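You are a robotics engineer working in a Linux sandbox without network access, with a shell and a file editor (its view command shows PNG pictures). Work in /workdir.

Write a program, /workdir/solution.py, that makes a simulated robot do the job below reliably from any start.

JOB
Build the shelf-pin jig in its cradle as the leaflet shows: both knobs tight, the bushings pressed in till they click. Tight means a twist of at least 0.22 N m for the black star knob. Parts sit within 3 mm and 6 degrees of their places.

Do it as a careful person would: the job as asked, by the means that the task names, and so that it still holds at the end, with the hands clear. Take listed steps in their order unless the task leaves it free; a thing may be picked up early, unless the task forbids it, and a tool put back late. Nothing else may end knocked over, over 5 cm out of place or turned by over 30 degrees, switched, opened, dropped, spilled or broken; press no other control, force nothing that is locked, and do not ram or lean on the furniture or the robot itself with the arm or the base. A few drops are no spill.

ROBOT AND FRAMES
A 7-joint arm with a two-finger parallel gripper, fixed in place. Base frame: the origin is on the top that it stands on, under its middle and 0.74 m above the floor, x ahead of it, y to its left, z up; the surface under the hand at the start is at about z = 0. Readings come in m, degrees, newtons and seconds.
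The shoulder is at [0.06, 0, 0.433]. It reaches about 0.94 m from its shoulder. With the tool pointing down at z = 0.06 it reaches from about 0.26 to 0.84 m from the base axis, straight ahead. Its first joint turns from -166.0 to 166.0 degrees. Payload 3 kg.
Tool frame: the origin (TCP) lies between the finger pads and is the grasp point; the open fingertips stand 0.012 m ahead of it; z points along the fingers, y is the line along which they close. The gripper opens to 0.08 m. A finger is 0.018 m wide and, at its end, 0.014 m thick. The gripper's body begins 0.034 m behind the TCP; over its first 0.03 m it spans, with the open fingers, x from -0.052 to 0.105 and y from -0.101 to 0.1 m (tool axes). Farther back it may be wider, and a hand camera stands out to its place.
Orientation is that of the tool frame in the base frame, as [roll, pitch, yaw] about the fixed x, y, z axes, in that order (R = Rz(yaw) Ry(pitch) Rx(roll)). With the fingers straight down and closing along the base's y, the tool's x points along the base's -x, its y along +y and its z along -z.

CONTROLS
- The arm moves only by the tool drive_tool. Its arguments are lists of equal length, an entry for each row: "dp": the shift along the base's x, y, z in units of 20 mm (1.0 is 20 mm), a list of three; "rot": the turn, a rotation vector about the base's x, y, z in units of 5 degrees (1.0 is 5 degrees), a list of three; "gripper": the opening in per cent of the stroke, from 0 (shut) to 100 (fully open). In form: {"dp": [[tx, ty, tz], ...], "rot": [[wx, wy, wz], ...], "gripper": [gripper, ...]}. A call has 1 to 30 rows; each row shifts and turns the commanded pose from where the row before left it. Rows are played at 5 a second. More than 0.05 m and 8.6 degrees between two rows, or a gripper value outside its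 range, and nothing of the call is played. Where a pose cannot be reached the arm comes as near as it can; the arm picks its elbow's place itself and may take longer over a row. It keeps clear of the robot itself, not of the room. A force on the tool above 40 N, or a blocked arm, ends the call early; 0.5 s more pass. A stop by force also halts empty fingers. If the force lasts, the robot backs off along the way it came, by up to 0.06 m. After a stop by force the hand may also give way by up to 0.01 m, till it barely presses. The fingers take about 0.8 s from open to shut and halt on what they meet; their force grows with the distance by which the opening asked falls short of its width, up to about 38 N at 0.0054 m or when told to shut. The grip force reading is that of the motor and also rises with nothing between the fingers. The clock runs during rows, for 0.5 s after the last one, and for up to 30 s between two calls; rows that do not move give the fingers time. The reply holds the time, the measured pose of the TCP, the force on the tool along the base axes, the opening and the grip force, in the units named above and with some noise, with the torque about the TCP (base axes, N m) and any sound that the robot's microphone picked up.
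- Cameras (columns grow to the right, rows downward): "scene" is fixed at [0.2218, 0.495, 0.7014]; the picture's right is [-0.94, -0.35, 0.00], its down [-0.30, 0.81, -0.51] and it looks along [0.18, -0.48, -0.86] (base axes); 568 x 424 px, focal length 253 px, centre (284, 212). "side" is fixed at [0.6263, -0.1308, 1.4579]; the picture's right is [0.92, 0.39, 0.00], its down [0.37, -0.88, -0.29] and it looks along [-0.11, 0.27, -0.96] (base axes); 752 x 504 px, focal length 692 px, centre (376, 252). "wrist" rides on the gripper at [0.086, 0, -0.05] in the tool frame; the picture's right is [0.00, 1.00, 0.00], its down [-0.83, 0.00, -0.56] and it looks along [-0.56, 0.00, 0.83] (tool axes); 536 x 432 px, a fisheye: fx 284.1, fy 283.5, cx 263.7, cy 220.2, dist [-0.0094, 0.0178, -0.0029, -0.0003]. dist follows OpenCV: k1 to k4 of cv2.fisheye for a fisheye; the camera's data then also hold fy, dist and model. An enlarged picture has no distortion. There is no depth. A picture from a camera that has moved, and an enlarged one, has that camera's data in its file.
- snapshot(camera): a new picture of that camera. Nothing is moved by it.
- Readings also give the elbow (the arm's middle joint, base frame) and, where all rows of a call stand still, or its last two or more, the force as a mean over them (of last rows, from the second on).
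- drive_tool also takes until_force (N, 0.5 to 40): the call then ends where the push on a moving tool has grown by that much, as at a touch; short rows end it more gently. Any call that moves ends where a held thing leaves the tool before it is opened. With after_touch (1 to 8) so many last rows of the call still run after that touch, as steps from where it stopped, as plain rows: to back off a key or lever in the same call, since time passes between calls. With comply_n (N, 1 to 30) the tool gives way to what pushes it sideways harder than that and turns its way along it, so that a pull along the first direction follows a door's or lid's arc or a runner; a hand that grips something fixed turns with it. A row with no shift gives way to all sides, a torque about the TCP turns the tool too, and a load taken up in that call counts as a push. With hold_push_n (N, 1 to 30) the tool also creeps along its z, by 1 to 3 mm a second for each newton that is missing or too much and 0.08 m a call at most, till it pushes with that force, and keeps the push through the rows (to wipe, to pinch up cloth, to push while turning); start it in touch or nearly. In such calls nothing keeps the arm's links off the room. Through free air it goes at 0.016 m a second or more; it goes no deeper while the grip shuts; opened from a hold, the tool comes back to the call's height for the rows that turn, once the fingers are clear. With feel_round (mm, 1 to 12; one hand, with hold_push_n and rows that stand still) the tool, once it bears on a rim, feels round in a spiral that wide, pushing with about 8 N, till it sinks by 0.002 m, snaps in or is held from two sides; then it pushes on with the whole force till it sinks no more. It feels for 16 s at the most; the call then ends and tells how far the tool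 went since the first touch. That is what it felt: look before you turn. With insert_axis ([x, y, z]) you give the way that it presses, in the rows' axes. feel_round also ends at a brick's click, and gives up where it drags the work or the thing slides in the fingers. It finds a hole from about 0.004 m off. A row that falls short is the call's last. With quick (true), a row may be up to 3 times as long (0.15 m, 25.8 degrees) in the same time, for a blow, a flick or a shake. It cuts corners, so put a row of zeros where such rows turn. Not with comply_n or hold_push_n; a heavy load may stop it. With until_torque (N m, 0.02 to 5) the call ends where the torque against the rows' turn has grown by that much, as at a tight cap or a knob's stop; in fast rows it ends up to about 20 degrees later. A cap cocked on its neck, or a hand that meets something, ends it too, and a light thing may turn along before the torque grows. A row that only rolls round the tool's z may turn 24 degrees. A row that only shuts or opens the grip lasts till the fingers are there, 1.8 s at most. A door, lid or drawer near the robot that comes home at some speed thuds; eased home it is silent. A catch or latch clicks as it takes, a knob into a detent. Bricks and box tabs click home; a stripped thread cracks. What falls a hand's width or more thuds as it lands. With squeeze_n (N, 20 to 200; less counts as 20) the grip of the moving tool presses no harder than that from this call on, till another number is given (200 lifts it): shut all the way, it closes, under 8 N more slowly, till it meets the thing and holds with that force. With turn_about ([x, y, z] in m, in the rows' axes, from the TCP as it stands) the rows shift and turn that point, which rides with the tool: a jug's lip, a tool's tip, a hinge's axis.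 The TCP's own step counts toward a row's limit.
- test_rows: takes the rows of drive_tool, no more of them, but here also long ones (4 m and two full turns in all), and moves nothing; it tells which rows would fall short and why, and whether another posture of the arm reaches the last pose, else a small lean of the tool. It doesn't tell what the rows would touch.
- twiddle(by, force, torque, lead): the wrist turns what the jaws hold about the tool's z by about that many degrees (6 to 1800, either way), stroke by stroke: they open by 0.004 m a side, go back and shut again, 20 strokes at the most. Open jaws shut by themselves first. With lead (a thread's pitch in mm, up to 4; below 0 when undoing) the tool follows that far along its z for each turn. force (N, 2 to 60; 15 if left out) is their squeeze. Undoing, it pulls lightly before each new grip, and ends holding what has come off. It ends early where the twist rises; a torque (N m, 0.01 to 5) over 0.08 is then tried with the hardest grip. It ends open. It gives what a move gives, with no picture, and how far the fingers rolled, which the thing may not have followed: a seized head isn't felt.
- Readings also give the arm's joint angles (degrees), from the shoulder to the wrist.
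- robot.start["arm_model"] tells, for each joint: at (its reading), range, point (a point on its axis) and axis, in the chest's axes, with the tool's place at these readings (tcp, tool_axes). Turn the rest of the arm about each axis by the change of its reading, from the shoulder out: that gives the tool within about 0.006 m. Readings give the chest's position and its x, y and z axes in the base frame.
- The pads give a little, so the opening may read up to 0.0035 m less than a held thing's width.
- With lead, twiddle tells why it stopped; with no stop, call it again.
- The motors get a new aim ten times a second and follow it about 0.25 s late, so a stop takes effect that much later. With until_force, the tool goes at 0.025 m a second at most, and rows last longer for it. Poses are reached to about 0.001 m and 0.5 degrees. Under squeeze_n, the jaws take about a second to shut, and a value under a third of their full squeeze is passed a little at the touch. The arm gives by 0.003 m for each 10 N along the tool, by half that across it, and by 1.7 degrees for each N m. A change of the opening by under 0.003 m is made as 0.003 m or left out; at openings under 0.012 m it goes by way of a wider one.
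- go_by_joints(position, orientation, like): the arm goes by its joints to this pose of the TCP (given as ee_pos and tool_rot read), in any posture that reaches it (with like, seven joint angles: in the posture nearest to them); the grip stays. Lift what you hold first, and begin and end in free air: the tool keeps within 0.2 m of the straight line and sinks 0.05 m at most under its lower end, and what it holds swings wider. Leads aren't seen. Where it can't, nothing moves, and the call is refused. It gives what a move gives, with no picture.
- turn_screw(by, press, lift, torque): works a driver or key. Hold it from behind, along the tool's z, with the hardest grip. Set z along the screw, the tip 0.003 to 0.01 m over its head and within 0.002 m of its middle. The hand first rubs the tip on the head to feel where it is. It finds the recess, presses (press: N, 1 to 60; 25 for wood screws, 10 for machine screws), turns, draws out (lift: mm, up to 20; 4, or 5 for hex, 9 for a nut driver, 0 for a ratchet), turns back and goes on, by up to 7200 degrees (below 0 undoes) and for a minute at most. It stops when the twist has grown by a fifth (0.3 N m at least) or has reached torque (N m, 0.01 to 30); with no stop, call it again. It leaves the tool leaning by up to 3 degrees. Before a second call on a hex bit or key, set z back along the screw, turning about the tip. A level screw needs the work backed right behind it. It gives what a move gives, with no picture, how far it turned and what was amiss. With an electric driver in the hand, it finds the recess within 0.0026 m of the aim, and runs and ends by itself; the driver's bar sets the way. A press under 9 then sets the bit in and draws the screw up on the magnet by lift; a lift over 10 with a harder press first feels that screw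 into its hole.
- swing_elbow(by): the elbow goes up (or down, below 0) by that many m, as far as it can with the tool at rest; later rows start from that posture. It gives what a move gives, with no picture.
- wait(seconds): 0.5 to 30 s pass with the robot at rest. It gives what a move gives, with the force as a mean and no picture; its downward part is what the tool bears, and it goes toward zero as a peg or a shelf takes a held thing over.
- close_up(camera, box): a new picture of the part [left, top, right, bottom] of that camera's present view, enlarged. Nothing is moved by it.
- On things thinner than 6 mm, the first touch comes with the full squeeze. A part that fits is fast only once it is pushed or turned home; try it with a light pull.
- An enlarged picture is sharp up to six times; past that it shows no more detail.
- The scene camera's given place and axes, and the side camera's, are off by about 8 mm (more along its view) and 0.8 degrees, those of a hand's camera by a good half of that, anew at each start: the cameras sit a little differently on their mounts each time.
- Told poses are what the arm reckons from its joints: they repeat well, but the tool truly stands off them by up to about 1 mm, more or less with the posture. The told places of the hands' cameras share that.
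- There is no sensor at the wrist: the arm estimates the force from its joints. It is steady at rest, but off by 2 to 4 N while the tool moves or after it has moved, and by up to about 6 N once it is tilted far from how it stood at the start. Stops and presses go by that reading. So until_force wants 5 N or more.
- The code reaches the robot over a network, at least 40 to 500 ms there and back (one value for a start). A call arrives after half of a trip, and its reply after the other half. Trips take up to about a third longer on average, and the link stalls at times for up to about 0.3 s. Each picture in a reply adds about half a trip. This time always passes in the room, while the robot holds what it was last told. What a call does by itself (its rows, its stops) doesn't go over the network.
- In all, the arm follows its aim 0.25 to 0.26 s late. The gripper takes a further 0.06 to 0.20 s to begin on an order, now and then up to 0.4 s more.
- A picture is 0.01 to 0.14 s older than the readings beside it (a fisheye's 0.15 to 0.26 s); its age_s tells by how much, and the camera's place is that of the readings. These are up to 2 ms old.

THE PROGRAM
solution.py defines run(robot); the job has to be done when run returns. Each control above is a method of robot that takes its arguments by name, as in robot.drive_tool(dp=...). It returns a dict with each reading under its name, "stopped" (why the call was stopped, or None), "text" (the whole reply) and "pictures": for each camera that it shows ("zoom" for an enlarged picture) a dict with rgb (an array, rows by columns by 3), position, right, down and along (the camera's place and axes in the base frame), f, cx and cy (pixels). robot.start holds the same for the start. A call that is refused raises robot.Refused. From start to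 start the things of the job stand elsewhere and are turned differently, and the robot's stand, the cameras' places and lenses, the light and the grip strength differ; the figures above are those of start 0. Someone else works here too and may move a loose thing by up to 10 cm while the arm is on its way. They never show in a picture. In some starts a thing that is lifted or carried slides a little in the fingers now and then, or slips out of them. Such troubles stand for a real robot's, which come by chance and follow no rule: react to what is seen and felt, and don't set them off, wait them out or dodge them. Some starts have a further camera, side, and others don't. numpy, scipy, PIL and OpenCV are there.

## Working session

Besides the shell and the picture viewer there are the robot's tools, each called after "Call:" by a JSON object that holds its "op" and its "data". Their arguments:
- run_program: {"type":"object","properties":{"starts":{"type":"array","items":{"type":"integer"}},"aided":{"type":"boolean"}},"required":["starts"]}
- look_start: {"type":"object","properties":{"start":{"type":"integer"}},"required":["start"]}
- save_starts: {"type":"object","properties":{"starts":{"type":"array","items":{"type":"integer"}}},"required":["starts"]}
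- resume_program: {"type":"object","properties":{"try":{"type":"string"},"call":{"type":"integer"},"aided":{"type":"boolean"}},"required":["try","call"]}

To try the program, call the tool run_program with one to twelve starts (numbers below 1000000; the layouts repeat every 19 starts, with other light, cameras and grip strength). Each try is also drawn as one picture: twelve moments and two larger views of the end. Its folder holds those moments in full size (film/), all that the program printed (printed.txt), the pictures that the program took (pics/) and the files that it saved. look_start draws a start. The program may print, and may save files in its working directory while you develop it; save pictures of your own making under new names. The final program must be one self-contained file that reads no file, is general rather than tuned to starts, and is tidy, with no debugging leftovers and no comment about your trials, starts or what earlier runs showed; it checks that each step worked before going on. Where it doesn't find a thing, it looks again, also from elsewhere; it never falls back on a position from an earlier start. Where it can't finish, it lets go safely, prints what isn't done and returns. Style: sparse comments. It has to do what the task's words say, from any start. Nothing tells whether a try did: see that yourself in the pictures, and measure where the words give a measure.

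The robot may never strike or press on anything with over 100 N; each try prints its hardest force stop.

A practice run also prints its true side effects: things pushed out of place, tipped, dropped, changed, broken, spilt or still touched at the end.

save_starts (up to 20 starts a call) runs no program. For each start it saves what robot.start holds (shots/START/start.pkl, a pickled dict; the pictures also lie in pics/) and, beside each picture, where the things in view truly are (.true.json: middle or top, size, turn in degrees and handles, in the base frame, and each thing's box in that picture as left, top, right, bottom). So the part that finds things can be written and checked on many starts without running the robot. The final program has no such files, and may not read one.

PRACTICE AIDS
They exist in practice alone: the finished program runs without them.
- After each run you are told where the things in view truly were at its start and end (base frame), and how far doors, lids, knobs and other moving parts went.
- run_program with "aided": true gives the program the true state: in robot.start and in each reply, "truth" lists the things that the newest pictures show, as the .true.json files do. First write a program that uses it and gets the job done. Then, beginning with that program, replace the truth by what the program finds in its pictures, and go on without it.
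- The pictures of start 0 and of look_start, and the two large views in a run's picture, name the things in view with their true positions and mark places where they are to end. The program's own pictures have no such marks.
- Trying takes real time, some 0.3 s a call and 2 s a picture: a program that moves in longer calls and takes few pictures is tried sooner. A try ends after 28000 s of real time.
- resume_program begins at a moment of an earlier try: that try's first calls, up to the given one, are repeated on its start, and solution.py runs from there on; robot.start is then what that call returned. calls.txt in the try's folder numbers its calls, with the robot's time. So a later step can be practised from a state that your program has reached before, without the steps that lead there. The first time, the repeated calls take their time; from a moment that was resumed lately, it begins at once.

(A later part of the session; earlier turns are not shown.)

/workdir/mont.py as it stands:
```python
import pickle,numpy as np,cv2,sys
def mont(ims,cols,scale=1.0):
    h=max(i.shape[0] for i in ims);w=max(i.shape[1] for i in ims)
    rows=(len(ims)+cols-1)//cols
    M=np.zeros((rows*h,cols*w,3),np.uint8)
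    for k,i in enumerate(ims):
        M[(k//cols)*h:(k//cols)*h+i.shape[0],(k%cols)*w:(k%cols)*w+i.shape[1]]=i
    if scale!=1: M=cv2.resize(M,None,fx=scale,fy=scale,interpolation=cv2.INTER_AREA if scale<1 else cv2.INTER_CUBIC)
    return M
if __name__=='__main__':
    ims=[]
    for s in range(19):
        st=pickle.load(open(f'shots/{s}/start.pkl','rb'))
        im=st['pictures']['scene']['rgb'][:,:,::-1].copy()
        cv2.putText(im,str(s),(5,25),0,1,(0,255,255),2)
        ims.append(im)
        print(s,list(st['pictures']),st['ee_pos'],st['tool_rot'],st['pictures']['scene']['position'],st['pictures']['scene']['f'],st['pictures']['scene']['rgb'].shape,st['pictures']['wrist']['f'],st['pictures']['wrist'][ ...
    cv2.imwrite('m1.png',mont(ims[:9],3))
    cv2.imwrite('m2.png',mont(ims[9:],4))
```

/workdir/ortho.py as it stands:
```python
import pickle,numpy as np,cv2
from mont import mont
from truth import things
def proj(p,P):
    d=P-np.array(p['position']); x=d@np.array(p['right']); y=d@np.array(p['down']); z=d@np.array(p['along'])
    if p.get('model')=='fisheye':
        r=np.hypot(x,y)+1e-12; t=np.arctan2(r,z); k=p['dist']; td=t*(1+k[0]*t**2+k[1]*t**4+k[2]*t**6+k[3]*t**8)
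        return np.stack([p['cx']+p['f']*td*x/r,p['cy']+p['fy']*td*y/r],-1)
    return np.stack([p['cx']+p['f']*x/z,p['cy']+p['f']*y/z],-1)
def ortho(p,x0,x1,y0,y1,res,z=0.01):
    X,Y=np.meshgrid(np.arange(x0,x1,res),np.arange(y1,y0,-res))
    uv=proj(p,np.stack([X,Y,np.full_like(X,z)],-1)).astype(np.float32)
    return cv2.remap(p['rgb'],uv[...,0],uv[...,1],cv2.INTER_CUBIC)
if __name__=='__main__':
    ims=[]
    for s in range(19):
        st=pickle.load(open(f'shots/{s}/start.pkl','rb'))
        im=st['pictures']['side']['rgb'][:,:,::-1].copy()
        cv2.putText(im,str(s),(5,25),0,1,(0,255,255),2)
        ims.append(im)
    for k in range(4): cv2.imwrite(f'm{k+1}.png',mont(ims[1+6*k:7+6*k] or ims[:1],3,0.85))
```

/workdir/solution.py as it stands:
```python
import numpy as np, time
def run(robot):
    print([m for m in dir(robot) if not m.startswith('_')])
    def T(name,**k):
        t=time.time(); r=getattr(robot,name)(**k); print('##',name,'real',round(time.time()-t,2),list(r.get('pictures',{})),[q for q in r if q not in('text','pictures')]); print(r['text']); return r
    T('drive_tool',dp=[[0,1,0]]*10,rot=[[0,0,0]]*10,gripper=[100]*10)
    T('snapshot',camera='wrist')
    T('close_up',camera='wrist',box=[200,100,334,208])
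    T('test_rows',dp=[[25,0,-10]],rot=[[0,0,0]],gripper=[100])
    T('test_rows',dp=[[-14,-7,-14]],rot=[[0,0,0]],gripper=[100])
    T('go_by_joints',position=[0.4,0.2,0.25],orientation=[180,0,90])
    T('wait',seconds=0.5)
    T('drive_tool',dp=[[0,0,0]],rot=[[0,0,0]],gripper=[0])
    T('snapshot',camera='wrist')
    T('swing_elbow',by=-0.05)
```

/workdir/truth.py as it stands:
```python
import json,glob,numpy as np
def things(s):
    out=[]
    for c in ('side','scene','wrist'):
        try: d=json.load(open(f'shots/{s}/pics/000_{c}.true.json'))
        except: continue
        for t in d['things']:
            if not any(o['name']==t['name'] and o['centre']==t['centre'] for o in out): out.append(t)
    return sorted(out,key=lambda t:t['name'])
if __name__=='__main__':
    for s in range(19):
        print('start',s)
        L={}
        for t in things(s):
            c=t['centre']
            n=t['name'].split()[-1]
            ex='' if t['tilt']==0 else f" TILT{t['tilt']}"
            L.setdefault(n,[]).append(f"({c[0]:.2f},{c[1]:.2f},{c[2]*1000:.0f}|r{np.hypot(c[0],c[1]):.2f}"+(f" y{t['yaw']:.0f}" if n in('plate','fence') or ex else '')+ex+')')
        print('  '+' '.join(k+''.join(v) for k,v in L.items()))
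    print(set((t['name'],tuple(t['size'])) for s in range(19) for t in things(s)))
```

```bash
cd /workdir; for f in runs/004_start0/pics/0{02_wrist,03_zoom,10_wrist}.json; do cat $f; echo; done; python3 -c "
from mont import *
ims=[cv2.imread(f'runs/004_start0/pics/{i}.png') for i in ('002_wrist','003_zoom','010_wrist')]
cv2.imwrite('m1.png',mont(ims,3))
import pickle
for s in list(range(8))+[19,20]:
    st=pickle.load(open(f'shots/{s}/start.pkl','rb')); p=st['pictures']['wrist']
    from scipy.spatial.transform import Rotation as Ro
    R=Ro.from_euler('xyz',st['tool_rot'],degrees=True).as_matrix()
    print(s,np.round(R.T@(p['position']-st['ee_pos']),4),np.round(R.T@p['right'],4),np.round(R.T@p['along'],4),p['f'],p['fy'],p['cx'],p['cy'],p['dist'])
"
```

```text
{"position": [0.3747, 0.1872, 0.3573], "right": [-0.0011, 1.0, -0.0003], "down": [0.8273, 0.0011, 0.5618], "along": [0.5618, 0.0003, -0.8273], "f": 284.1, "cx": 263.7, "cy": 220.2, "fy": 283.5, "dist": [-0.0094, 0.0178, -0.0029, -0.0003], "model": "fisheye", "age_s": 0.16}
{"position": [0.3748, 0.187, 0.3574], "right": [-0.0008, 1.0, 0.0001], "down": [0.8272, 0.0006, 0.562], "along": [0.562, 0.0005, -0.8272], "f": 1044.0, "cx": 254.0, "cy": 531.8, "age_s": 0.159}
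{"position": [0.4013, 0.2868, 0.3005], "right": [1.0, 0.0013, 0.0006], "down": [0.0007, -0.8284, 0.5601], "along": [0.0012, -0.5601, -0.8284], "f": 284.1, "cx": 263.7, "cy": 220.2, "fy": 283.5, "dist": [-0.0094, 0.0178, -0.0029, -0.0003], "model": "fisheye", "age_s": 0.172}
0 [ 0.0867  0.0015 -0.0504] [ 6.e-04  1.e+00 -4.e-04] [-5.620e-01  7.000e-04  8.271e-01] 284.1 283.5 263.7 220.2 [-0.0094  0.0178 -0.0029 -0.0003]
1 [ 0.0867  0.0016 -0.0505] [-2.e-04  1.e+00 -3.e-04] [-5.624e-01  2.000e-04  8.268e-01] 284.1 283.5 263.7 220.2 [-0.0094  0.0178 -0.0029 -0.0003]
2 [ 0.0869  0.0016 -0.0507] [-7.e-04  1.e+00 -7.e-04] [-5.622e-01  2.000e-04  8.270e-01] 284.1 283.5 263.7 220.2 [-0.0094  0.0178 -0.0029 -0.0003]
3 [ 0.0869  0.0015 -0.0506] [-3.e-04  1.e+00  0.e+00] [-5.616e-01 -1.000e-04  8.274e-01] 284.1 283.5 263.7 220.2 [-0.0094  0.0178 -0.0029 -0.0003]
4 [ 0.0867  0.0014 -0.0504] [-6.0e-04  1.0e+00 -1.3e-03] [-5.628e-01  7.000e-04  8.266e-01] 284.1 283.5 263.7 220.2 [-0.0094  0.0178 -0.0029 -0.0003]
5 [ 0.0868  0.0015 -0.0506] [4.0e-04 1.0e+00 1.5e-03] [-0.562  -0.001   0.8272] 284.1 283.5 263.7 220.2 [-0.0094  0.0178 -0.0029 -0.0003]
6 [ 0.0866  0.0013 -0.0504] [ 3.e-04  1.e+00 -3.e-04] [-5.618e-01  4.000e-04  8.273e-01] 284.1 283.5 263.7 220.2 [-0.0094  0.0178 -0.0029 -0.0003]
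7 [ 0.0894  0.0016 -0.0488] [-1.e-03  1.e+00  5.e-04] [-0.5614 -0.001   0.8276] 284.1 283.5 263.7 220.2 [-0.0094  0.0178 -0.0029 -0.0003]
19 [ 0.0867  0.0014 -0.0505] [-2.e-04  1.e+00 -2.e-04] [-0.5628  0.      0.8266] 284.1 283.5 263.7 220.2 [-0.0094  0.0178 -0.0029 -0.0003]
20 [ 0.0871  0.0013 -0.0505] [0.001  1.     0.0014] [-5.630e-01 -7.000e-04  8.264e-01] 284.1 283.5 263.7 220.2 [-0.0094  0.0178 -0.0029 -0.0003]
```

View /workdir/m1.png

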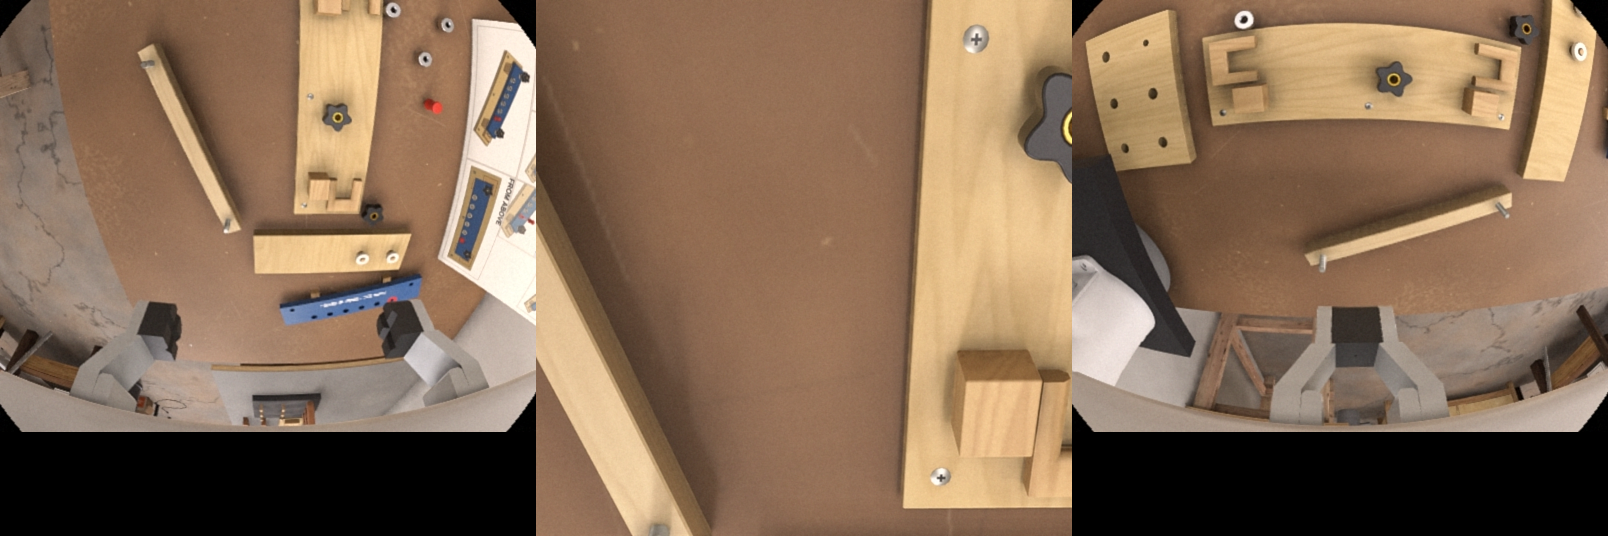

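```bash
mkdir -p /workdir/dev && cd /workdir && cat > dev/x0.py <<'E'
import numpy as np, pickle, time
from scipy.spatial.transform import Rotation as Ro
def Rz(a): return Ro.from_euler('z',a,degrees=True).as_matrix()
def Ry(a): return Ro.from_euler('y',a,degrees=True).as_matrix()
def Rx(a): return Ro.from_euler('x',a,degrees=True).as_matrix()
DOWN=np.diag([-1.,1,-1])
def tool(yaw,tilt=0,side=0): return Rz(yaw)@DOWN@Ry(tilt)@Rx(side)
def proj(p,P):
    d=np.asarray(P)-np.array(p['position']); x=d@np.array(p['right']); y=d@np.array(p['down']); z=d@np.array(p['along'])
    if p.get('model')=='fisheye':
        r=np.hypot(x,y)+1e-12; t=np.arctan2(r,z); k=p['dist']; td=t*(1+k[0]*t**2+k[1]*t**4+k[2]*t**6+k[3]*t**8)
        return np.stack([p['cx']+p['f']*td*x/r,p['cy']+p['fy']*td*y/r],-1)
    return np.stack([p['cx']+p['f']*x/z,p['cy']+p['f']*y/z],-1)
class X:
    def __init__(s,robot):
        s.r=robot; s.g=100; s.log=[]; s.take(robot.start)
        w=robot.start['pictures'].get('wrist') if robot.start.get('pictures') else None
        if w is None: w=robot.snapshot(camera='wrist')['pictures']['wrist']
        s.w=w; s.cp=s.R.T@(w['position']-s.p); s.cR=s.R.T@np.stack([w['right'],w['down'],w['along']],1)
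        s.g=min(100,s.last['gripper_width']/0.0008) if s.last['finger_force']<5 else 0
    def take(s,r):
        s.last=r; s.p=np.array(r['ee_pos']); s.R=Ro.from_euler('xyz',r['tool_rot'],degrees=True).as_matrix()
        if 'truth' in r: s.truth=r['truth']
        return r
    def say(s,tag=''):
        r=s.last; print(tag,'t',r['clock'],'p',r['ee_pos'],'rot',r['tool_rot'],'F',r['force'],'T',r['wrist_torque'],'w',r['gripper_width'],r['finger_force'],'stop',r['stopped'],'q',r['joint angles'],
            [l for l in r['text'].split('\n') if l.split(':')[0] not in('clock','ee_pos','tool_rot','force','wrist_torque','gripper_width','finger_force','joint angles','elbow','chest position','chest axes',"joints allow a turn about the tool's z of")])
    def go(s,p=None,R=None,g=None,v=0.04,w=8,rest=1,**k):
        p=s.p if p is None else np.array(p,float); R=s.R if R is None else R
        if g is not None: s.g=g
        d=p-s.p; rv=Ro.from_matrix(R@s.R.T).as_rotvec(degrees=True)
        n=max(1,int(np.ceil(max(np.linalg.norm(d)/v,np.linalg.norm(rv)/w))))
        rows=[(d/n,rv/n)]*n+[(np.zeros(3),np.zeros(3))]*rest
        while rows:
            c,rows=rows[:30],rows[30:]
            r=s.take(s.r.drive_tool(dp=[(a/0.02).tolist() for a,b in c],rot=[(b/5).tolist() for a,b in c],gripper=[s.g]*len(c),**k))
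            if r['stopped']: print('STOP',r['stopped']); break
        return r
    def grip(s,g,n=3,**k):
        s.g=g
        return s.take(s.r.drive_tool(dp=[[0,0,0]]*n,rot=[[0,0,0]]*n,gripper=[g]*n,**k))
    def cam(s):
        w=dict(s.w); w['position']=s.p+s.R@s.cp; w['right'],w['down'],w['along']=(s.R@s.cR).T; return w
    def keep(s,tag,pic):
        pic=dict(pic); pic.update(tag=tag,p=s.p.copy(),R=s.R.copy(),q=s.last['joint angles'],gw=s.last['gripper_width']); s.log.append(pic); return pic
    def snap(s,tag,cam='wrist'): return s.keep(tag,s.r.snapshot(camera=cam)['pictures'][cam])
    def zoom(s,tag,P,z=6,cam='wrist'):
        c=s.cam() if cam=='wrist' else s.r.start['pictures'][cam]
        H,W=c['rgb'].shape[:2]
        u,v=proj(c,P); w,h=W/z/2.2,H/z/2.2
        u=np.clip(u,w,W-w); v=np.clip(v,h,H-h)
        return s.keep(tag,s.r.close_up(camera=cam,box=[int(u-w),int(v-h),int(u+w),int(v+h)])['pictures']['zoom'])
    def view(s,P,R,dist,off=0):
        a=s.cR@np.array([0,np.sin(np.radians(off)),np.cos(np.radians(off))])
        s.go(np.array(P)-R@(s.cp+a*dist),R,rest=3)
    def save(s): pickle.dump(s.log,open('log.pkl','wb'))
E
cat > dev/e1.py <<'E'
def run(robot):
    x=X(robot)
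    print(robot.start['truth'][:2])
    for g in (100,50,0):
        x.grip(g); x.snap(f'f{g}')
        for sy in ((-1,1) if g else (0,)):
            x.zoom(f'fz{g}_{sy}',x.p+x.R@np.array([0,sy*(g*0.0004+0.01),0]),3)
    x.grip(100)
    C=np.array([0.42,0.26,0.012])
    for yaw,tilt,d in ((0,0,0.3),(0,-25,0.3),(60,0,0.3),(120,0,0.3),(60,-25,0.25),(-60,-25,0.3),(-90,0,0.3),(0,15,0.35)):
        x.view(C,tool(yaw,tilt),d,-10); x.say(f'{yaw} {tilt}'); x.snap(f'cal{yaw}_{tilt}'); x.zoom(f'calz{yaw}_{tilt}',C,2)
    x.go([0.42,0.2,0.2],tool(0))
    for name,P in (('cr1',[0.56,0.27,0.02]),('cr0',[0.29,0.26,0.02]),('knob',[0.446,0.266,0.023]),('pin',[0.418,0.398,0.018]),('bush',[0.358,0.378,0.011]),('wash',[0.669,0.338,0.029]),('fence',[0.60,0.128,0.035])):
        for yaw,off in ((0,-30),(0,12),(-80,12)):
            if name=='cr0' and yaw==0 and off>0: yaw=80
            x.view(P,tool(yaw),0.16 if off<0 else 0.19,off); x.say(name); x.zoom(f'{name}_{yaw}_{off}',P,2 if name[:2]=='cr' else 5)
            x.go(x.p+[0,0,0.03])
    x.go([0.55,0.2,0.2],tool(0))
    for P in ([0.81,0.27,0.024],[0.79,0.35,0.024],[0.77,0.44,0.024]):
        x.view(P,tool(10,-20),0.22,-5); x.say('plate'); x.zoom('plate',P,2)
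    x.go([0.45,0.1,0.3],tool(0))
    for yaw,tilt in ((0,0),(-70,0),(20,0),(110,0)):
        x.go([0.45,0.2,0.35],tool(yaw,tilt),rest=3); x.zoom(f'hand{yaw}',x.p+[0,0,0.07],1.6,'scene')
    x.go([0.45,0.2,0.35],tool(20,0))
    x.go([0.5,0.2,0.35],tool(20,-75),rest=3); x.say(); x.zoom('handt',x.p+x.R@[0,0,-0.07],3,'side');x.zoom('handt',x.p+x.R@[0,0,-0.07],1.6,'scene')
    x.save()
E
cat dev/x0.py dev/e1.py > solution.py
```

```text
(no output)
```

Call:
{"op": "run_program", "data": {"starts": [0], "aided": true}}

```text
start 0: the program ran to its end; ended at 108 s after 120 calls; force stops 0; side effects: none; picture: runs/005_start0/film.png
truly, at the start (base frame, m): studded maple fence middle [0.487, 0.087, 0.027], turned 20.0 degrees; blue guide plate middle [0.792, 0.352, 0.018], turned 105.0 degrees; red index pin middle [0.418, 0.398, 0.018], turned 23.0 degrees; white nylon washer middle [0.669, 0.338, 0.029], turned 1.0 degrees; white nylon washer middle [0.668, 0.393, 0.029], turned 1.0 degrees; steel drill bushing middle [0.305, 0.406, 0.011], turned 129.0 degrees; steel drill bushing middle [0.105, 0.466, 0.011], turned 149.0 degrees; steel drill bushing middle [0.358, 0.378, 0.011], turned 142.0 degrees; steel drill bushing middle [0.255, 0.406, 0.011], turned 55.0 degrees; steel drill bushing middle [0.304, 0.328, 0.011], turned -171.0 degrees; black star knob middle [0.591, 0.342, 0.011], turned -143.0 degrees; black star knob middle [0.446, 0.266, 0.023], turned 78.0 degrees
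truly, at the end (base frame, m): studded maple fence middle [0.487, 0.087, 0.027], turned 20.0 degrees; blue guide plate middle [0.792, 0.352, 0.018], turned 105.0 degrees; red index pin middle [0.418, 0.398, 0.018], turned 23.0 degrees; white nylon washer middle [0.669, 0.338, 0.029], turned 1.0 degrees; white nylon washer middle [0.668, 0.393, 0.029], turned 1.0 degrees; steel drill bushing middle [0.305, 0.406, 0.011], turned 129.0 degrees; steel drill bushing middle [0.105, 0.466, 0.011], turned 149.0 degrees; steel drill bushing middle [0.358, 0.378, 0.011], turned 142.0 degrees; steel drill bushing middle [0.255, 0.406, 0.011], turned 55.0 degrees; steel drill bushing middle [0.304, 0.328, 0.011], turned -171.0 degrees; black star knob middle [0.591, 0.342, 0.011], turned -143.0 degrees; black star knob middle [0.446, 0.266, 0.023], turned 78.0 degrees; knob holder middle [0.67, 0.293, 0.017], turned 1.0 degrees; jig leaflet middle [0.477, 0.582, 0.133], turned 8.0 degrees
None q [-113.5, -24.4, 162.4, 115.4, 164.9, -32.8, -95.0] ['out of reach, approached as far as the arm can: row 1 (row 1: joint 3, 5, 6 at its end (1 is at the shoulder); short by 0.029 m and 6.0 degrees)']
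fence t 85.5 p [0.4308, 0.2936, 0.2488] rot [175.5, 17.9, 159.5] F [-2.0, 0.8, -0.9] T [-0.52, -0.18, -0.02] w 0.08 0.1 stop None q [-117.1, -23.8, 162.7, 116.2, 164.5, -30.8, -99.9] ['out of reach, approached as far as the arm can: row 1 (row 1: joint 3, 5, 6 at its end (1 is at the shoulder); short by 0.011 m and 2.0 degrees)']
fence t 87.8 p [0.4352, 0.2849, 0.2605] rot [175.6, 18.2, 160.6] F [-4.1, 1.4, -1.8] T [-0.24, -0.4, 0.09] w 0.08 0.0 stop None q [-118.0, -21.9, 162.6, 116.9, 164.1, -31.4, -102.1] ['out of reach, approached as far as the arm can: row 1 (row 1: joint 3, 5, 6 at its end (1 is at the shoulder); short by 0.024 m and 3.0 degrees)']
fence t 90.1 p [0.4457, 0.2744, 0.2651] rot [175.2, 17.8, 155.3] F [-0.4, 0.9, -1.2] T [-0.22, -0.15, 0.02] w 0.08 0.0 stop None q [-119.7, -22.2, 162.2, 115.7, 164.9, -32.9, -99.7] ['out of reach, approached as far as the arm can: row 1 (row 1: joint 3, 5, 6 at its end (1 is at the shoulder); short by 0.012 m and 3.0 degrees)']
plate t 93.6 p [0.4862, 0.2648, 0.2537] rot [176.4, 20.1, 161.2] F [-3.1, 1.9, -1.7] T [-0.53, -0.22, 0.1] w 0.08 0.1 stop None q [-124.7, -26.0, 163.4, 111.5, 163.9, -31.0, -107.8] ['out of reach, approached as far as the arm can: row 2 (row 2: joint 3, 5, 6 at its end (1 is at the shoulder); short by 0.041 m and 4.0 degrees)']
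plate t 95.0 p [0.51, 0.2721, 0.2427] rot [177.0, 21.7, 164.1] F [-0.5, 1.6, -2.0] T [-0.41, -0.18, -0.02] w 0.08 0.0 stop None q [-126.4, -29.9, 164.2, 107.0, 163.2, -30.3, -110.3] ['out of reach, approached as far as the arm can: row 1 (row 1: joint 3, 5 at its end (1 is at the shoulder); short by 0.012 m and 2.0 degrees)']
plate t 96.4 p [0.5216, 0.2825, 0.2363] rot [177.3, 22.5, 165.9] F [-0.7, 2.5, -0.9] T [-0.42, -0.12, -0.04] w 0.08 0.1 stop None q [-126.8, -32.5, 164.8, 103.9, 162.7, -30.4, -111.2] ['out of reach, approached as far as the arm can: row 1 (row 1: joint 3, 5 at its end (1 is at the shoulder); short by 0.02 m and 2.0 degrees)']
 t 107.2 p [0.4984, 0.2058, 0.3397] rot [178.1, 67.4, -164.6] F [-1.5, 1.1, -3.2] T [-0.2, -0.31, 0.1] w 0.08 0.0 stop None q [-47.7, -62.6, 90.9, 152.7, 163.6, 31.9, -99.7] ["out of reach, approached as far as the arm can: row 8 (row 8: the arm would meet the robot's body; short by 0.011 m and 7.0 degrees)"]
```

```bash
cd /workdir; cut -c1-260 runs/005_start0/printed.txt | head -32; ls runs/005_start0
```

```text
[{'name': 'studded maple fence', 'centre': [0.487, 0.087, 0.027], 'size': [0.28, 0.022, 0.053], 'yaw': 20.0, 'tilt': 0, 'foot_top_z': [0.0, 0.053]}, {'name': 'blue guide plate', 'centre': [0.792, 0.352, 0.018], 'size': [0.28, 0.058, 0.012], 'yaw': 105.0, 'tilt
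0 0 t 13.2 p [0.3836, 0.2583, 0.2356] rot [-180.0, 0.0, -180.0] F [0.6, 0.7, -0.1] T [0.0, 0.01, 0.3] w 0.08 0.1 stop None q [14.8, -0.3, 23.8, 153.8, 0.3, 26.5, 38.4] ['mean force: [0.48, 1.03, -0.19]']
0 -25 t 18.5 p [0.2931, 0.2583, 0.1991] rot [-179.8, 25.0, 180.0] F [-0.6, -0.3, -0.7] T [-0.19, -0.12, 0.28] w 0.08 0.1 stop None q [-37.7, -25.4, 117.2, 165.5, 68.6, -2.6, 14.0] ['mean force: [-0.89, -0.47, -0.94]']
60 0 t 22.4 p [0.4027, 0.2274, 0.235] rot [179.8, 0.2, -120.1] F [-1.1, 0.4, -1.5] T [-0.04, -0.05, 0.0] w 0.08 0.0 stop None q [-52.6, -10.7, 90.1, 153.5, 23.5, 28.4, -43.2] ['mean force: [-0.81, 0.46, -1.14]']
120 0 t 26.2 p [0.4393, 0.2302, 0.2351] rot [180.0, 0.0, -60.2] F [-0.2, 2.7, 0.3] T [-0.32, 0.1, 0.23] w 0.08 0.1 stop None q [-82.2, -9.2, 116.0, 147.9, 17.3, 29.2, -100.9] ['mean force: [-0.26, 2.72, 0.14]']
60 -25 t 30.2 p [0.3777, 0.182, 0.1667] rot [-179.5, 24.8, -119.5] F [-1.4, 1.2, -1.5] T [-0.04, -0.1, 0.0] w 0.08 0.1 stop None q [-99.0, -13.1, 136.7, 155.6, 118.4, 19.2, -136.2] ['mean force: [-1.48, 0.97, -1.34]']
-60 -25 t 34.4 p [0.3606, 0.3205, 0.1897] rot [179.8, 25.0, 149.9] F [-1.2, 1.1, -1.3] T [-0.32, -0.19, 0.1] w 0.08 0.1 stop None q [-93.6, -36.9, 151.9, 115.6, 164.1, -33.2, -73.3] ['out of reach, approached as far as the arm can: row 13 (row 13: joint 5, 6 a
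-90 0 t 36.2 p [0.3633, 0.3184, 0.1906] rot [178.2, 23.7, 146.5] F [-3.0, 0.5, -0.3] T [-0.2, -0.35, 0.15] w 0.08 0.1 stop None q [-95.2, -36.0, 152.6, 115.8, 164.9, -32.7, -72.1] ['out of reach, approached as far as the arm can: row 1 (row 1: joint 5, 6 at it
0 15 t 38.1 p [0.373, 0.3089, 0.2041] rot [179.4, 18.3, 151.5] F [-2.5, 0.9, -2.3] T [-0.2, -0.23, 0.03] w 0.08 0.1 stop None q [-106.2, -30.5, 160.0, 117.1, 164.8, -32.7, -82.2] ['out of reach, approached as far as the arm can: row 2 (row 2: joint 5, 6 at its
cr1 t 41.1 p [0.3979, 0.2825, 0.1983] rot [-180.0, 16.4, 159.0] F [-1.7, 1.0, -0.8] T [-0.26, -0.23, 0.13] w 0.08 0.1 stop None q [-114.9, -28.7, 163.6, 119.0, 163.8, -29.0, -94.1] ['out of reach, approached as far as the arm can: row 1 (row 1: joint 3, 5 at i
cr1 t 43.6 p [0.4042, 0.2803, 0.2195] rot [-179.8, 16.4, 160.5] F [-0.9, 2.2, -2.1] T [-0.41, -0.1, 0.02] w 0.08 0.2 stop None q [-116.4, -26.2, 164.1, 118.8, 163.5, -31.2, -97.1] ['out of reach, approached as far as the arm can: row 1 (row 1: joint 3, 5, 6 at
cr1 t 45.9 p [0.4144, 0.2816, 0.2267] rot [179.1, 16.8, 155.5] F [-0.7, 1.7, -1.7] T [-0.35, 0.11, 0.16] w 0.08 0.2 stop None q [-116.3, -26.7, 162.8, 116.8, 164.7, -32.6, -94.4] ['out of reach, approached as far as the arm can: row 1 (row 1: joint 3, 5, 6 at 
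cr0 t 48.2 p [0.4087, 0.2781, 0.2264] rot [178.7, 16.6, 157.3] F [-1.6, 0.3, 1.7] T [-0.09, -0.01, 0.29] w 0.08 0.0 stop None q [-116.1, -25.3, 163.0, 118.9, 164.2, -31.2, -95.5] ['out of reach, approached as far as the arm can: row 1 (row 1: joint 3, 5, 6 at 
cr0 t 51.2 p [0.3731, 0.2579, 0.2059] rot [-177.5, 14.7, -173.9] F [-0.6, 1.6, -2.0] T [-0.25, -0.11, 0.15] w 0.08 0.0 stop None q [-116.4, -20.5, 164.8, 129.5, 162.5, -22.7, -120.3] ['out of reach, approached as far as the arm can: row 4 (row 4: joint 3, 5 at
cr0 t 54.1 p [0.3537, 0.266, 0.2117] rot [-179.2, 14.1, 169.8] F [-1.4, 2.5, -0.5] T [-0.4, -0.21, 0.03] w 0.08 0.1 stop None q [-111.2, -20.9, 162.3, 128.9, 164.8, -26.2, -103.9] ['out of reach, approached as far as the arm can: row 3 (row 3: joint 3, 5 at it
knob t 56.6 p [0.3625, 0.2648, 0.2356] rot [-179.5, 14.5, 170.3] F [-1.0, 0.3, 0.3] T [-0.33, 0.02, 0.13] w 0.08 0.1 stop None q [-112.3, -18.0, 162.2, 128.3, 164.4, -28.8, -106.0] ['out of reach, approached as far as the arm can: row 1 (row 1: joint 3, 5 at i
knob t 59.2 p [0.3636, 0.2641, 0.255] rot [-179.4, 14.5, 170.8] F [-3.3, 1.6, -0.7] T [-0.4, -0.29, 0.19] w 0.08 0.1 stop None q [-112.2, -15.5, 161.7, 128.1, 164.6, -31.2, -107.6] ['out of reach, approached as far as the arm can: row 1 (row 1: joint 3, 5, 6 a
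knob t 61.7 p [0.3689, 0.2675, 0.2511] rot [179.6, 14.9, 163.7] F [-1.4, -0.1, -0.2] T [-0.26, -0.17, 0.19] w 0.08 0.0 stop None q [-112.4, -17.3, 161.9, 126.4, 164.3, -31.7, -100.2] ['out of reach, approached as far as the arm can: row 2 (row 2: joint 3, 5, 6
pin t 64.0 p [0.3744, 0.2725, 0.2541] rot [179.3, 15.3, 164.8] F [-2.7, 0.0, -1.5] T [-0.04, -0.37, 0.12] w 0.08 0.1 stop None q [-112.6, -17.6, 162.0, 125.4, 164.3, -31.9, -101.4] ['out of reach, approached as far as the arm can: row 1 (row 1: joint 3, 5, 6 a
pin t 66.3 p [0.373, 0.2783, 0.2534] rot [179.3, 15.3, 165.7] F [-0.2, 0.2, -0.2] T [0.0, -0.15, 0.32] w 0.08 0.2 stop None q [-112.2, -18.0, 162.2, 124.8, 164.4, -31.9, -101.9] ['out of reach, approached as far as the arm can: row 1 (row 1: joint 3, 5, 6 at i
pin t 68.7 p [0.3742, 0.2889, 0.2516] rot [178.2, 15.7, 160.6] F [0.0, 0.6, -0.4] T [-0.32, 0.17, 0.15] w 0.08 0.0 stop None q [-110.5, -19.6, 161.4, 122.9, 164.7, -32.5, -96.1] ['out of reach, approached as far as the arm can: row 1 (row 1: joint 3, 5, 6 at i
bush t 71.0 p [0.3765, 0.293, 0.2496] rot [177.9, 15.7, 161.9] F [-1.1, -0.5, -0.7] T [-0.04, -0.16, 0.15] w 0.08 0.1 stop None q [-111.2, -20.1, 162.0, 122.4, 164.8, -32.0, -97.4] ['out of reach, approached as far as the arm can: row 1 (row 1: joint 3, 5, 6 a
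bush t 73.3 p [0.3684, 0.2993, 0.2424] rot [177.7, 15.6, 163.7] F [-0.9, -0.1, -0.3] T [-0.04, -0.18, 0.15] w 0.08 0.0 stop None q [-110.5, -20.4, 162.9, 123.1, 164.3, -30.7, -97.1] ['out of reach, approached as far as the arm can: row 1 (row 1: joint 3, 5, 6 
bush t 75.9 p [0.3642, 0.3115, 0.2431] rot [176.8, 15.6, 156.3] F [1.2, 0.9, -2.0] T [-0.32, 0.3, -0.01] w 0.08 0.1 stop None q [-108.6, -22.1, 162.4, 120.7, 164.8, -32.8, -88.9] ['out of reach, approached as far as the arm can: row 2 (row 2: joint 3, 5, 6 at 
wash t 78.2 p [0.3905, 0.3115, 0.2437] rot [176.7, 16.6, 158.2] F [-1.5, -0.5, -1.7] T [-0.2, -0.17, 0.06] w 0.08 0.1 stop None q [-111.6, -23.8, 162.7, 117.7, 164.8, -32.7, -93.4] ['out of reach, approached as far as the arm can: row 1 (row 1: joint 3, 5, 6 a
wash t 80.7 p [0.4046, 0.3105, 0.2417] rot [176.4, 17.0, 159.7] F [-1.6, 0.7, 0.4] T [-0.22, -0.08, 0.05] w 0.08 0.0 stop None q [-113.7, -24.6, 163.1, 116.5, 164.8, -31.8, -96.4] ['out of reach, approached as far as the arm can: row 1 (row 1: joint 3, 5, 6 at
wash t 83.0 p [0.4114, 0.3116, 0.2497] rot [175.6, 17.4, 157.4] F [-2.7, 0.9, -1.1] T [-0.21, -0.25, 0.2] w 0.08 0.0 stop None q [-113.5, -24.4, 162.4, 115.4, 164.9, -32.8, -95.0] ['out of reach, approached as far as the arm can: row 1 (row 1: joint 3, 5, 6 at
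fence t 85.5 p [0.4308, 0.2936, 0.2488] rot [175.5, 17.9, 159.5] F [-2.0, 0.8, -0.9] T [-0.52, -0.18, -0.02] w 0.08 0.1 stop None q [-117.1, -23.8, 162.7, 116.2, 164.5, -30.8, -99.9] ['out of reach, approached as far as the arm can: row 1 (row 1: joint 3, 5, 6
fence t 87.8 p [0.4352, 0.2849, 0.2605] rot [175.6, 18.2, 160.6] F [-4.1, 1.4, -1.8] T [-0.24, -0.4, 0.09] w 0.08 0.0 stop None q [-118.0, -21.9, 162.6, 116.9, 164.1, -31.4, -102.1] ['out of reach, approached as far as the arm can: row 1 (row 1: joint 3, 5, 6 
fence t 90.1 p [0.4457, 0.2744, 0.2651] rot [175.2, 17.8, 155.3] F [-0.4, 0.9, -1.2] T [-0.22, -0.15, 0.02] w 0.08 0.0 stop None q [-119.7, -22.2, 162.2, 115.7, 164.9, -32.9, -99.7] ['out of reach, approached as far as the arm can: row 1 (row 1: joint 3, 5, 6 
plate t 93.6 p [0.4862, 0.2648, 0.2537] rot [176.4, 20.1, 161.2] F [-3.1, 1.9, -1.7] T [-0.53, -0.22, 0.1] w 0.08 0.1 stop None q [-124.7, -26.0, 163.4, 111.5, 163.9, -31.0, -107.8] ['out of reach, approached as far as the arm can: row 2 (row 2: joint 3, 5, 6 
plate t 95.0 p [0.51, 0.2721, 0.2427] rot [177.0, 21.7, 164.1] F [-0.5, 1.6, -2.0] T [-0.41, -0.18, -0.02] w 0.08 0.0 stop None q [-126.4, -29.9, 164.2, 107.0, 163.2, -30.3, -110.3] ['out of reach, approached as far as the arm can: row 1 (row 1: joint 3, 5 at 
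calls.txt
film
film.png
log.pkl
pics
printed.txt
solution.py
```

```bash
cd /workdir; cat > show.py <<'E'
import pickle,sys,re,glob
from mont import *
def load(run): return pickle.load(open(glob.glob(f'runs/{run}*')[0]+'/log.pkl','rb'))
if __name__=='__main__':
    L=load(sys.argv[1]); ims=[]
    for k,p in enumerate(L):
        if 'rgb' in p and re.search(sys.argv[2],p['tag']):
            im=p['rgb'][:,:,::-1].copy(); cv2.putText(im,f"{k} {p['tag']}",(5,20),0,0.6,(0,255,255),2); ims.append(im)
    a=int(sys.argv[5]) if len(sys.argv)>5 else 0; b=int(sys.argv[6]) if len(sys.argv)>6 else 999
    print(len(ims))
    cv2.imwrite('m1.png',mont(ims[a:b],int(sys.argv[3]) if len(sys.argv)>3 else 3,float(sys.argv[4]) if len(sys.argv)>4 else 1))
E
python3 show.py 005 '^fz|hand' 4 0.66
```

```text
11
```

View /workdir/m1.png

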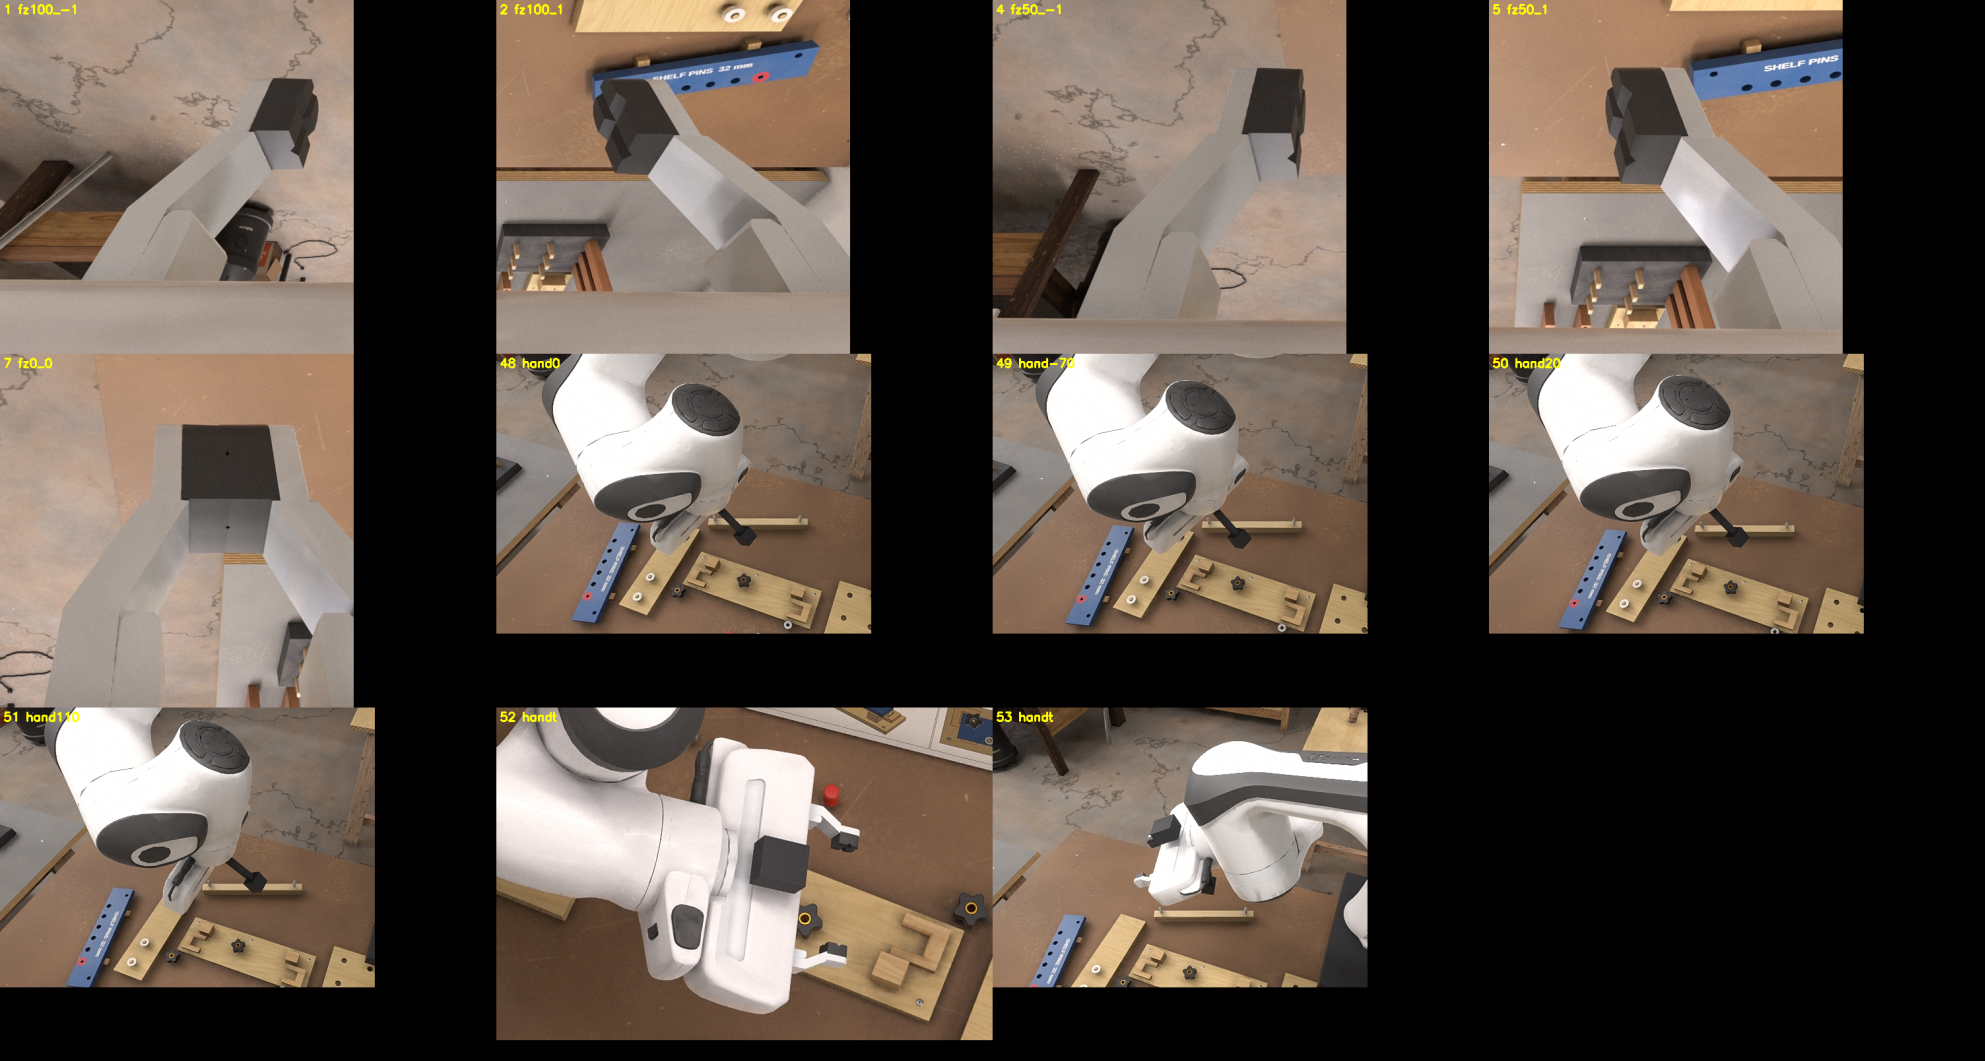

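```bash
cd /workdir; cat > dev/kin.py <<'E'
import numpy as np
from scipy.spatial.transform import Rotation as Ro
SHOULDER=np.array([0.06,0,0.433])
Q_LO=np.array([-164.,-99,-164,6,-164,-33,-209]); Q_HI=np.array([164.,99,164,174,164,179,119])
def _rot(axis,a):
    c,s=np.cos(a),np.sin(a); M=np.zeros(np.shape(a)+(3,3)); i,j=(axis+1)%3,(axis+2)%3
    M[...,axis,axis]=1; M[...,i,i]=c; M[...,j,j]=c; M[...,i,j]=-s; M[...,j,i]=s; return M
def fk(q):
    q=np.radians(np.asarray(q,float)); 
    R3=_rot(2,q[...,0])@_rot(1,q[...,1])@_rot(2,q[...,2])
    upper=SHOULDER+R3@[0,0,0.316]; elbow=upper+R3@[0.0825,0,0]
    R4=R3@_rot(1,q[...,3]); fore=elbow+R4@[-0.0825,0,0]; wrist=fore+R4@[0,0,0.384]
    R5=R4@_rot(2,q[...,4]); R6=R5@_rot(1,q[...,5]); head=wrist+R6@[-0.088,0,0]
    R7=R6@_rot(2,q[...,6])
    return dict(upper=upper,elbow=elbow,fore=fore,wrist=wrist,head=head,tcp=head+R7@[0,0,0.207],R=R7,R5=R5,R6=R6)
E
python3 -c "
import sys; sys.path.insert(0,'dev')
from kin import *
from show import load
for p in load('005')[::6]:
    f=fk(p['q']); print(np.round(f['tcp']-p['p'],4),np.round(Ro.from_matrix(f['R'].T@p['R']).as_rotvec(degrees=True),2))
print(fk([-2.02, -13.45, -0.05, 154.2, -0.03, 39.26, -2.1]))
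"
python3 - <<'E'
from ortho import *
ims=[]
for s in (13,4,2,9,18,16):
    st=pickle.load(open(f'shots/{s}/start.pkl','rb'))
    im=ortho(st['pictures']['side'],-0.3,0.3,-0.3,0.3,0.001,0.1)[:,:,::-1].copy()
    for k in range(0,600,100): im[k]=255; im[:,k]=255
    ims.append(im)
cv2.imwrite('m1.png',mont(ims,3))
E
```

```text
[-0.0001 -0.0001  0.0004] [0.02 0.   0.  ]
[ 0.0002 -0.0001 -0.0001] [ 0.02  0.   -0.1 ]
[ 0.0004 -0.0006 -0.0001] [-0.02 -0.01 -0.11]
[ 0.0005 -0.0007 -0.0001] [-0.05  0.09 -0.04]
[0.0004 0.0004 0.0002] [ 0.11  0.03 -0.03]
[-0.0002 -0.0003 -0.0004] [-0.09 -0.06  0.13]
[ 0.0002 -0.0005 -0.0002] [-0.08  0.04 -0.09]
[ 0.0002 -0.0002 -0.0002] [ 0.05 -0.01 -0.02]
[ 0.0006 -0.0007 -0.    ] [-0.09 -0.03 -0.06]
{'upper': array([-0.01345489,  0.00259077,  0.74033315]), 'elbow': array([ 6.67299760e-02, -3.09407627e-04,  7.59522375e-01]), 'fore': array([ 0.13057536, -0.00262611,  0.81172056]), 'wrist': array([ 0.37337802, -0.01133576,  0.51435377]), 'head': array([ 0.46132195, -0.0144766 ,  0.5143384 ]), 'tcp': array([ 0.46128488, -0.01450185,  0.30733841]), 'R': array([[-9.99999530e-01, -9.53003728e-04, -1.79072044e-04],
       [-9.52981891e-04,  9.99999538e-01, -1.21991205e-04],
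       [ 1.79188220e-04, -1.21820495e-04, -9.99999977e-01]]), 'R5': array([[-7.73902191e-01,  3.56913278e-02,  6.32298607e-01],
       [ 2.75579761e-02,  9.99362853e-01, -2.26813865e-02],
       [-6.32705268e-01, -1.28304800e-04, -7.74392683e-01]]), 'R6': array([[-9.99362846e-01,  3.56913278e-02, -1.79072044e-04],
       [ 3.56913499e-02,  9.99362853e-01, -1.21991205e-04],
       [ 1.74603921e-04, -1.28304800e-04, -9.99999977e-01]])}
```

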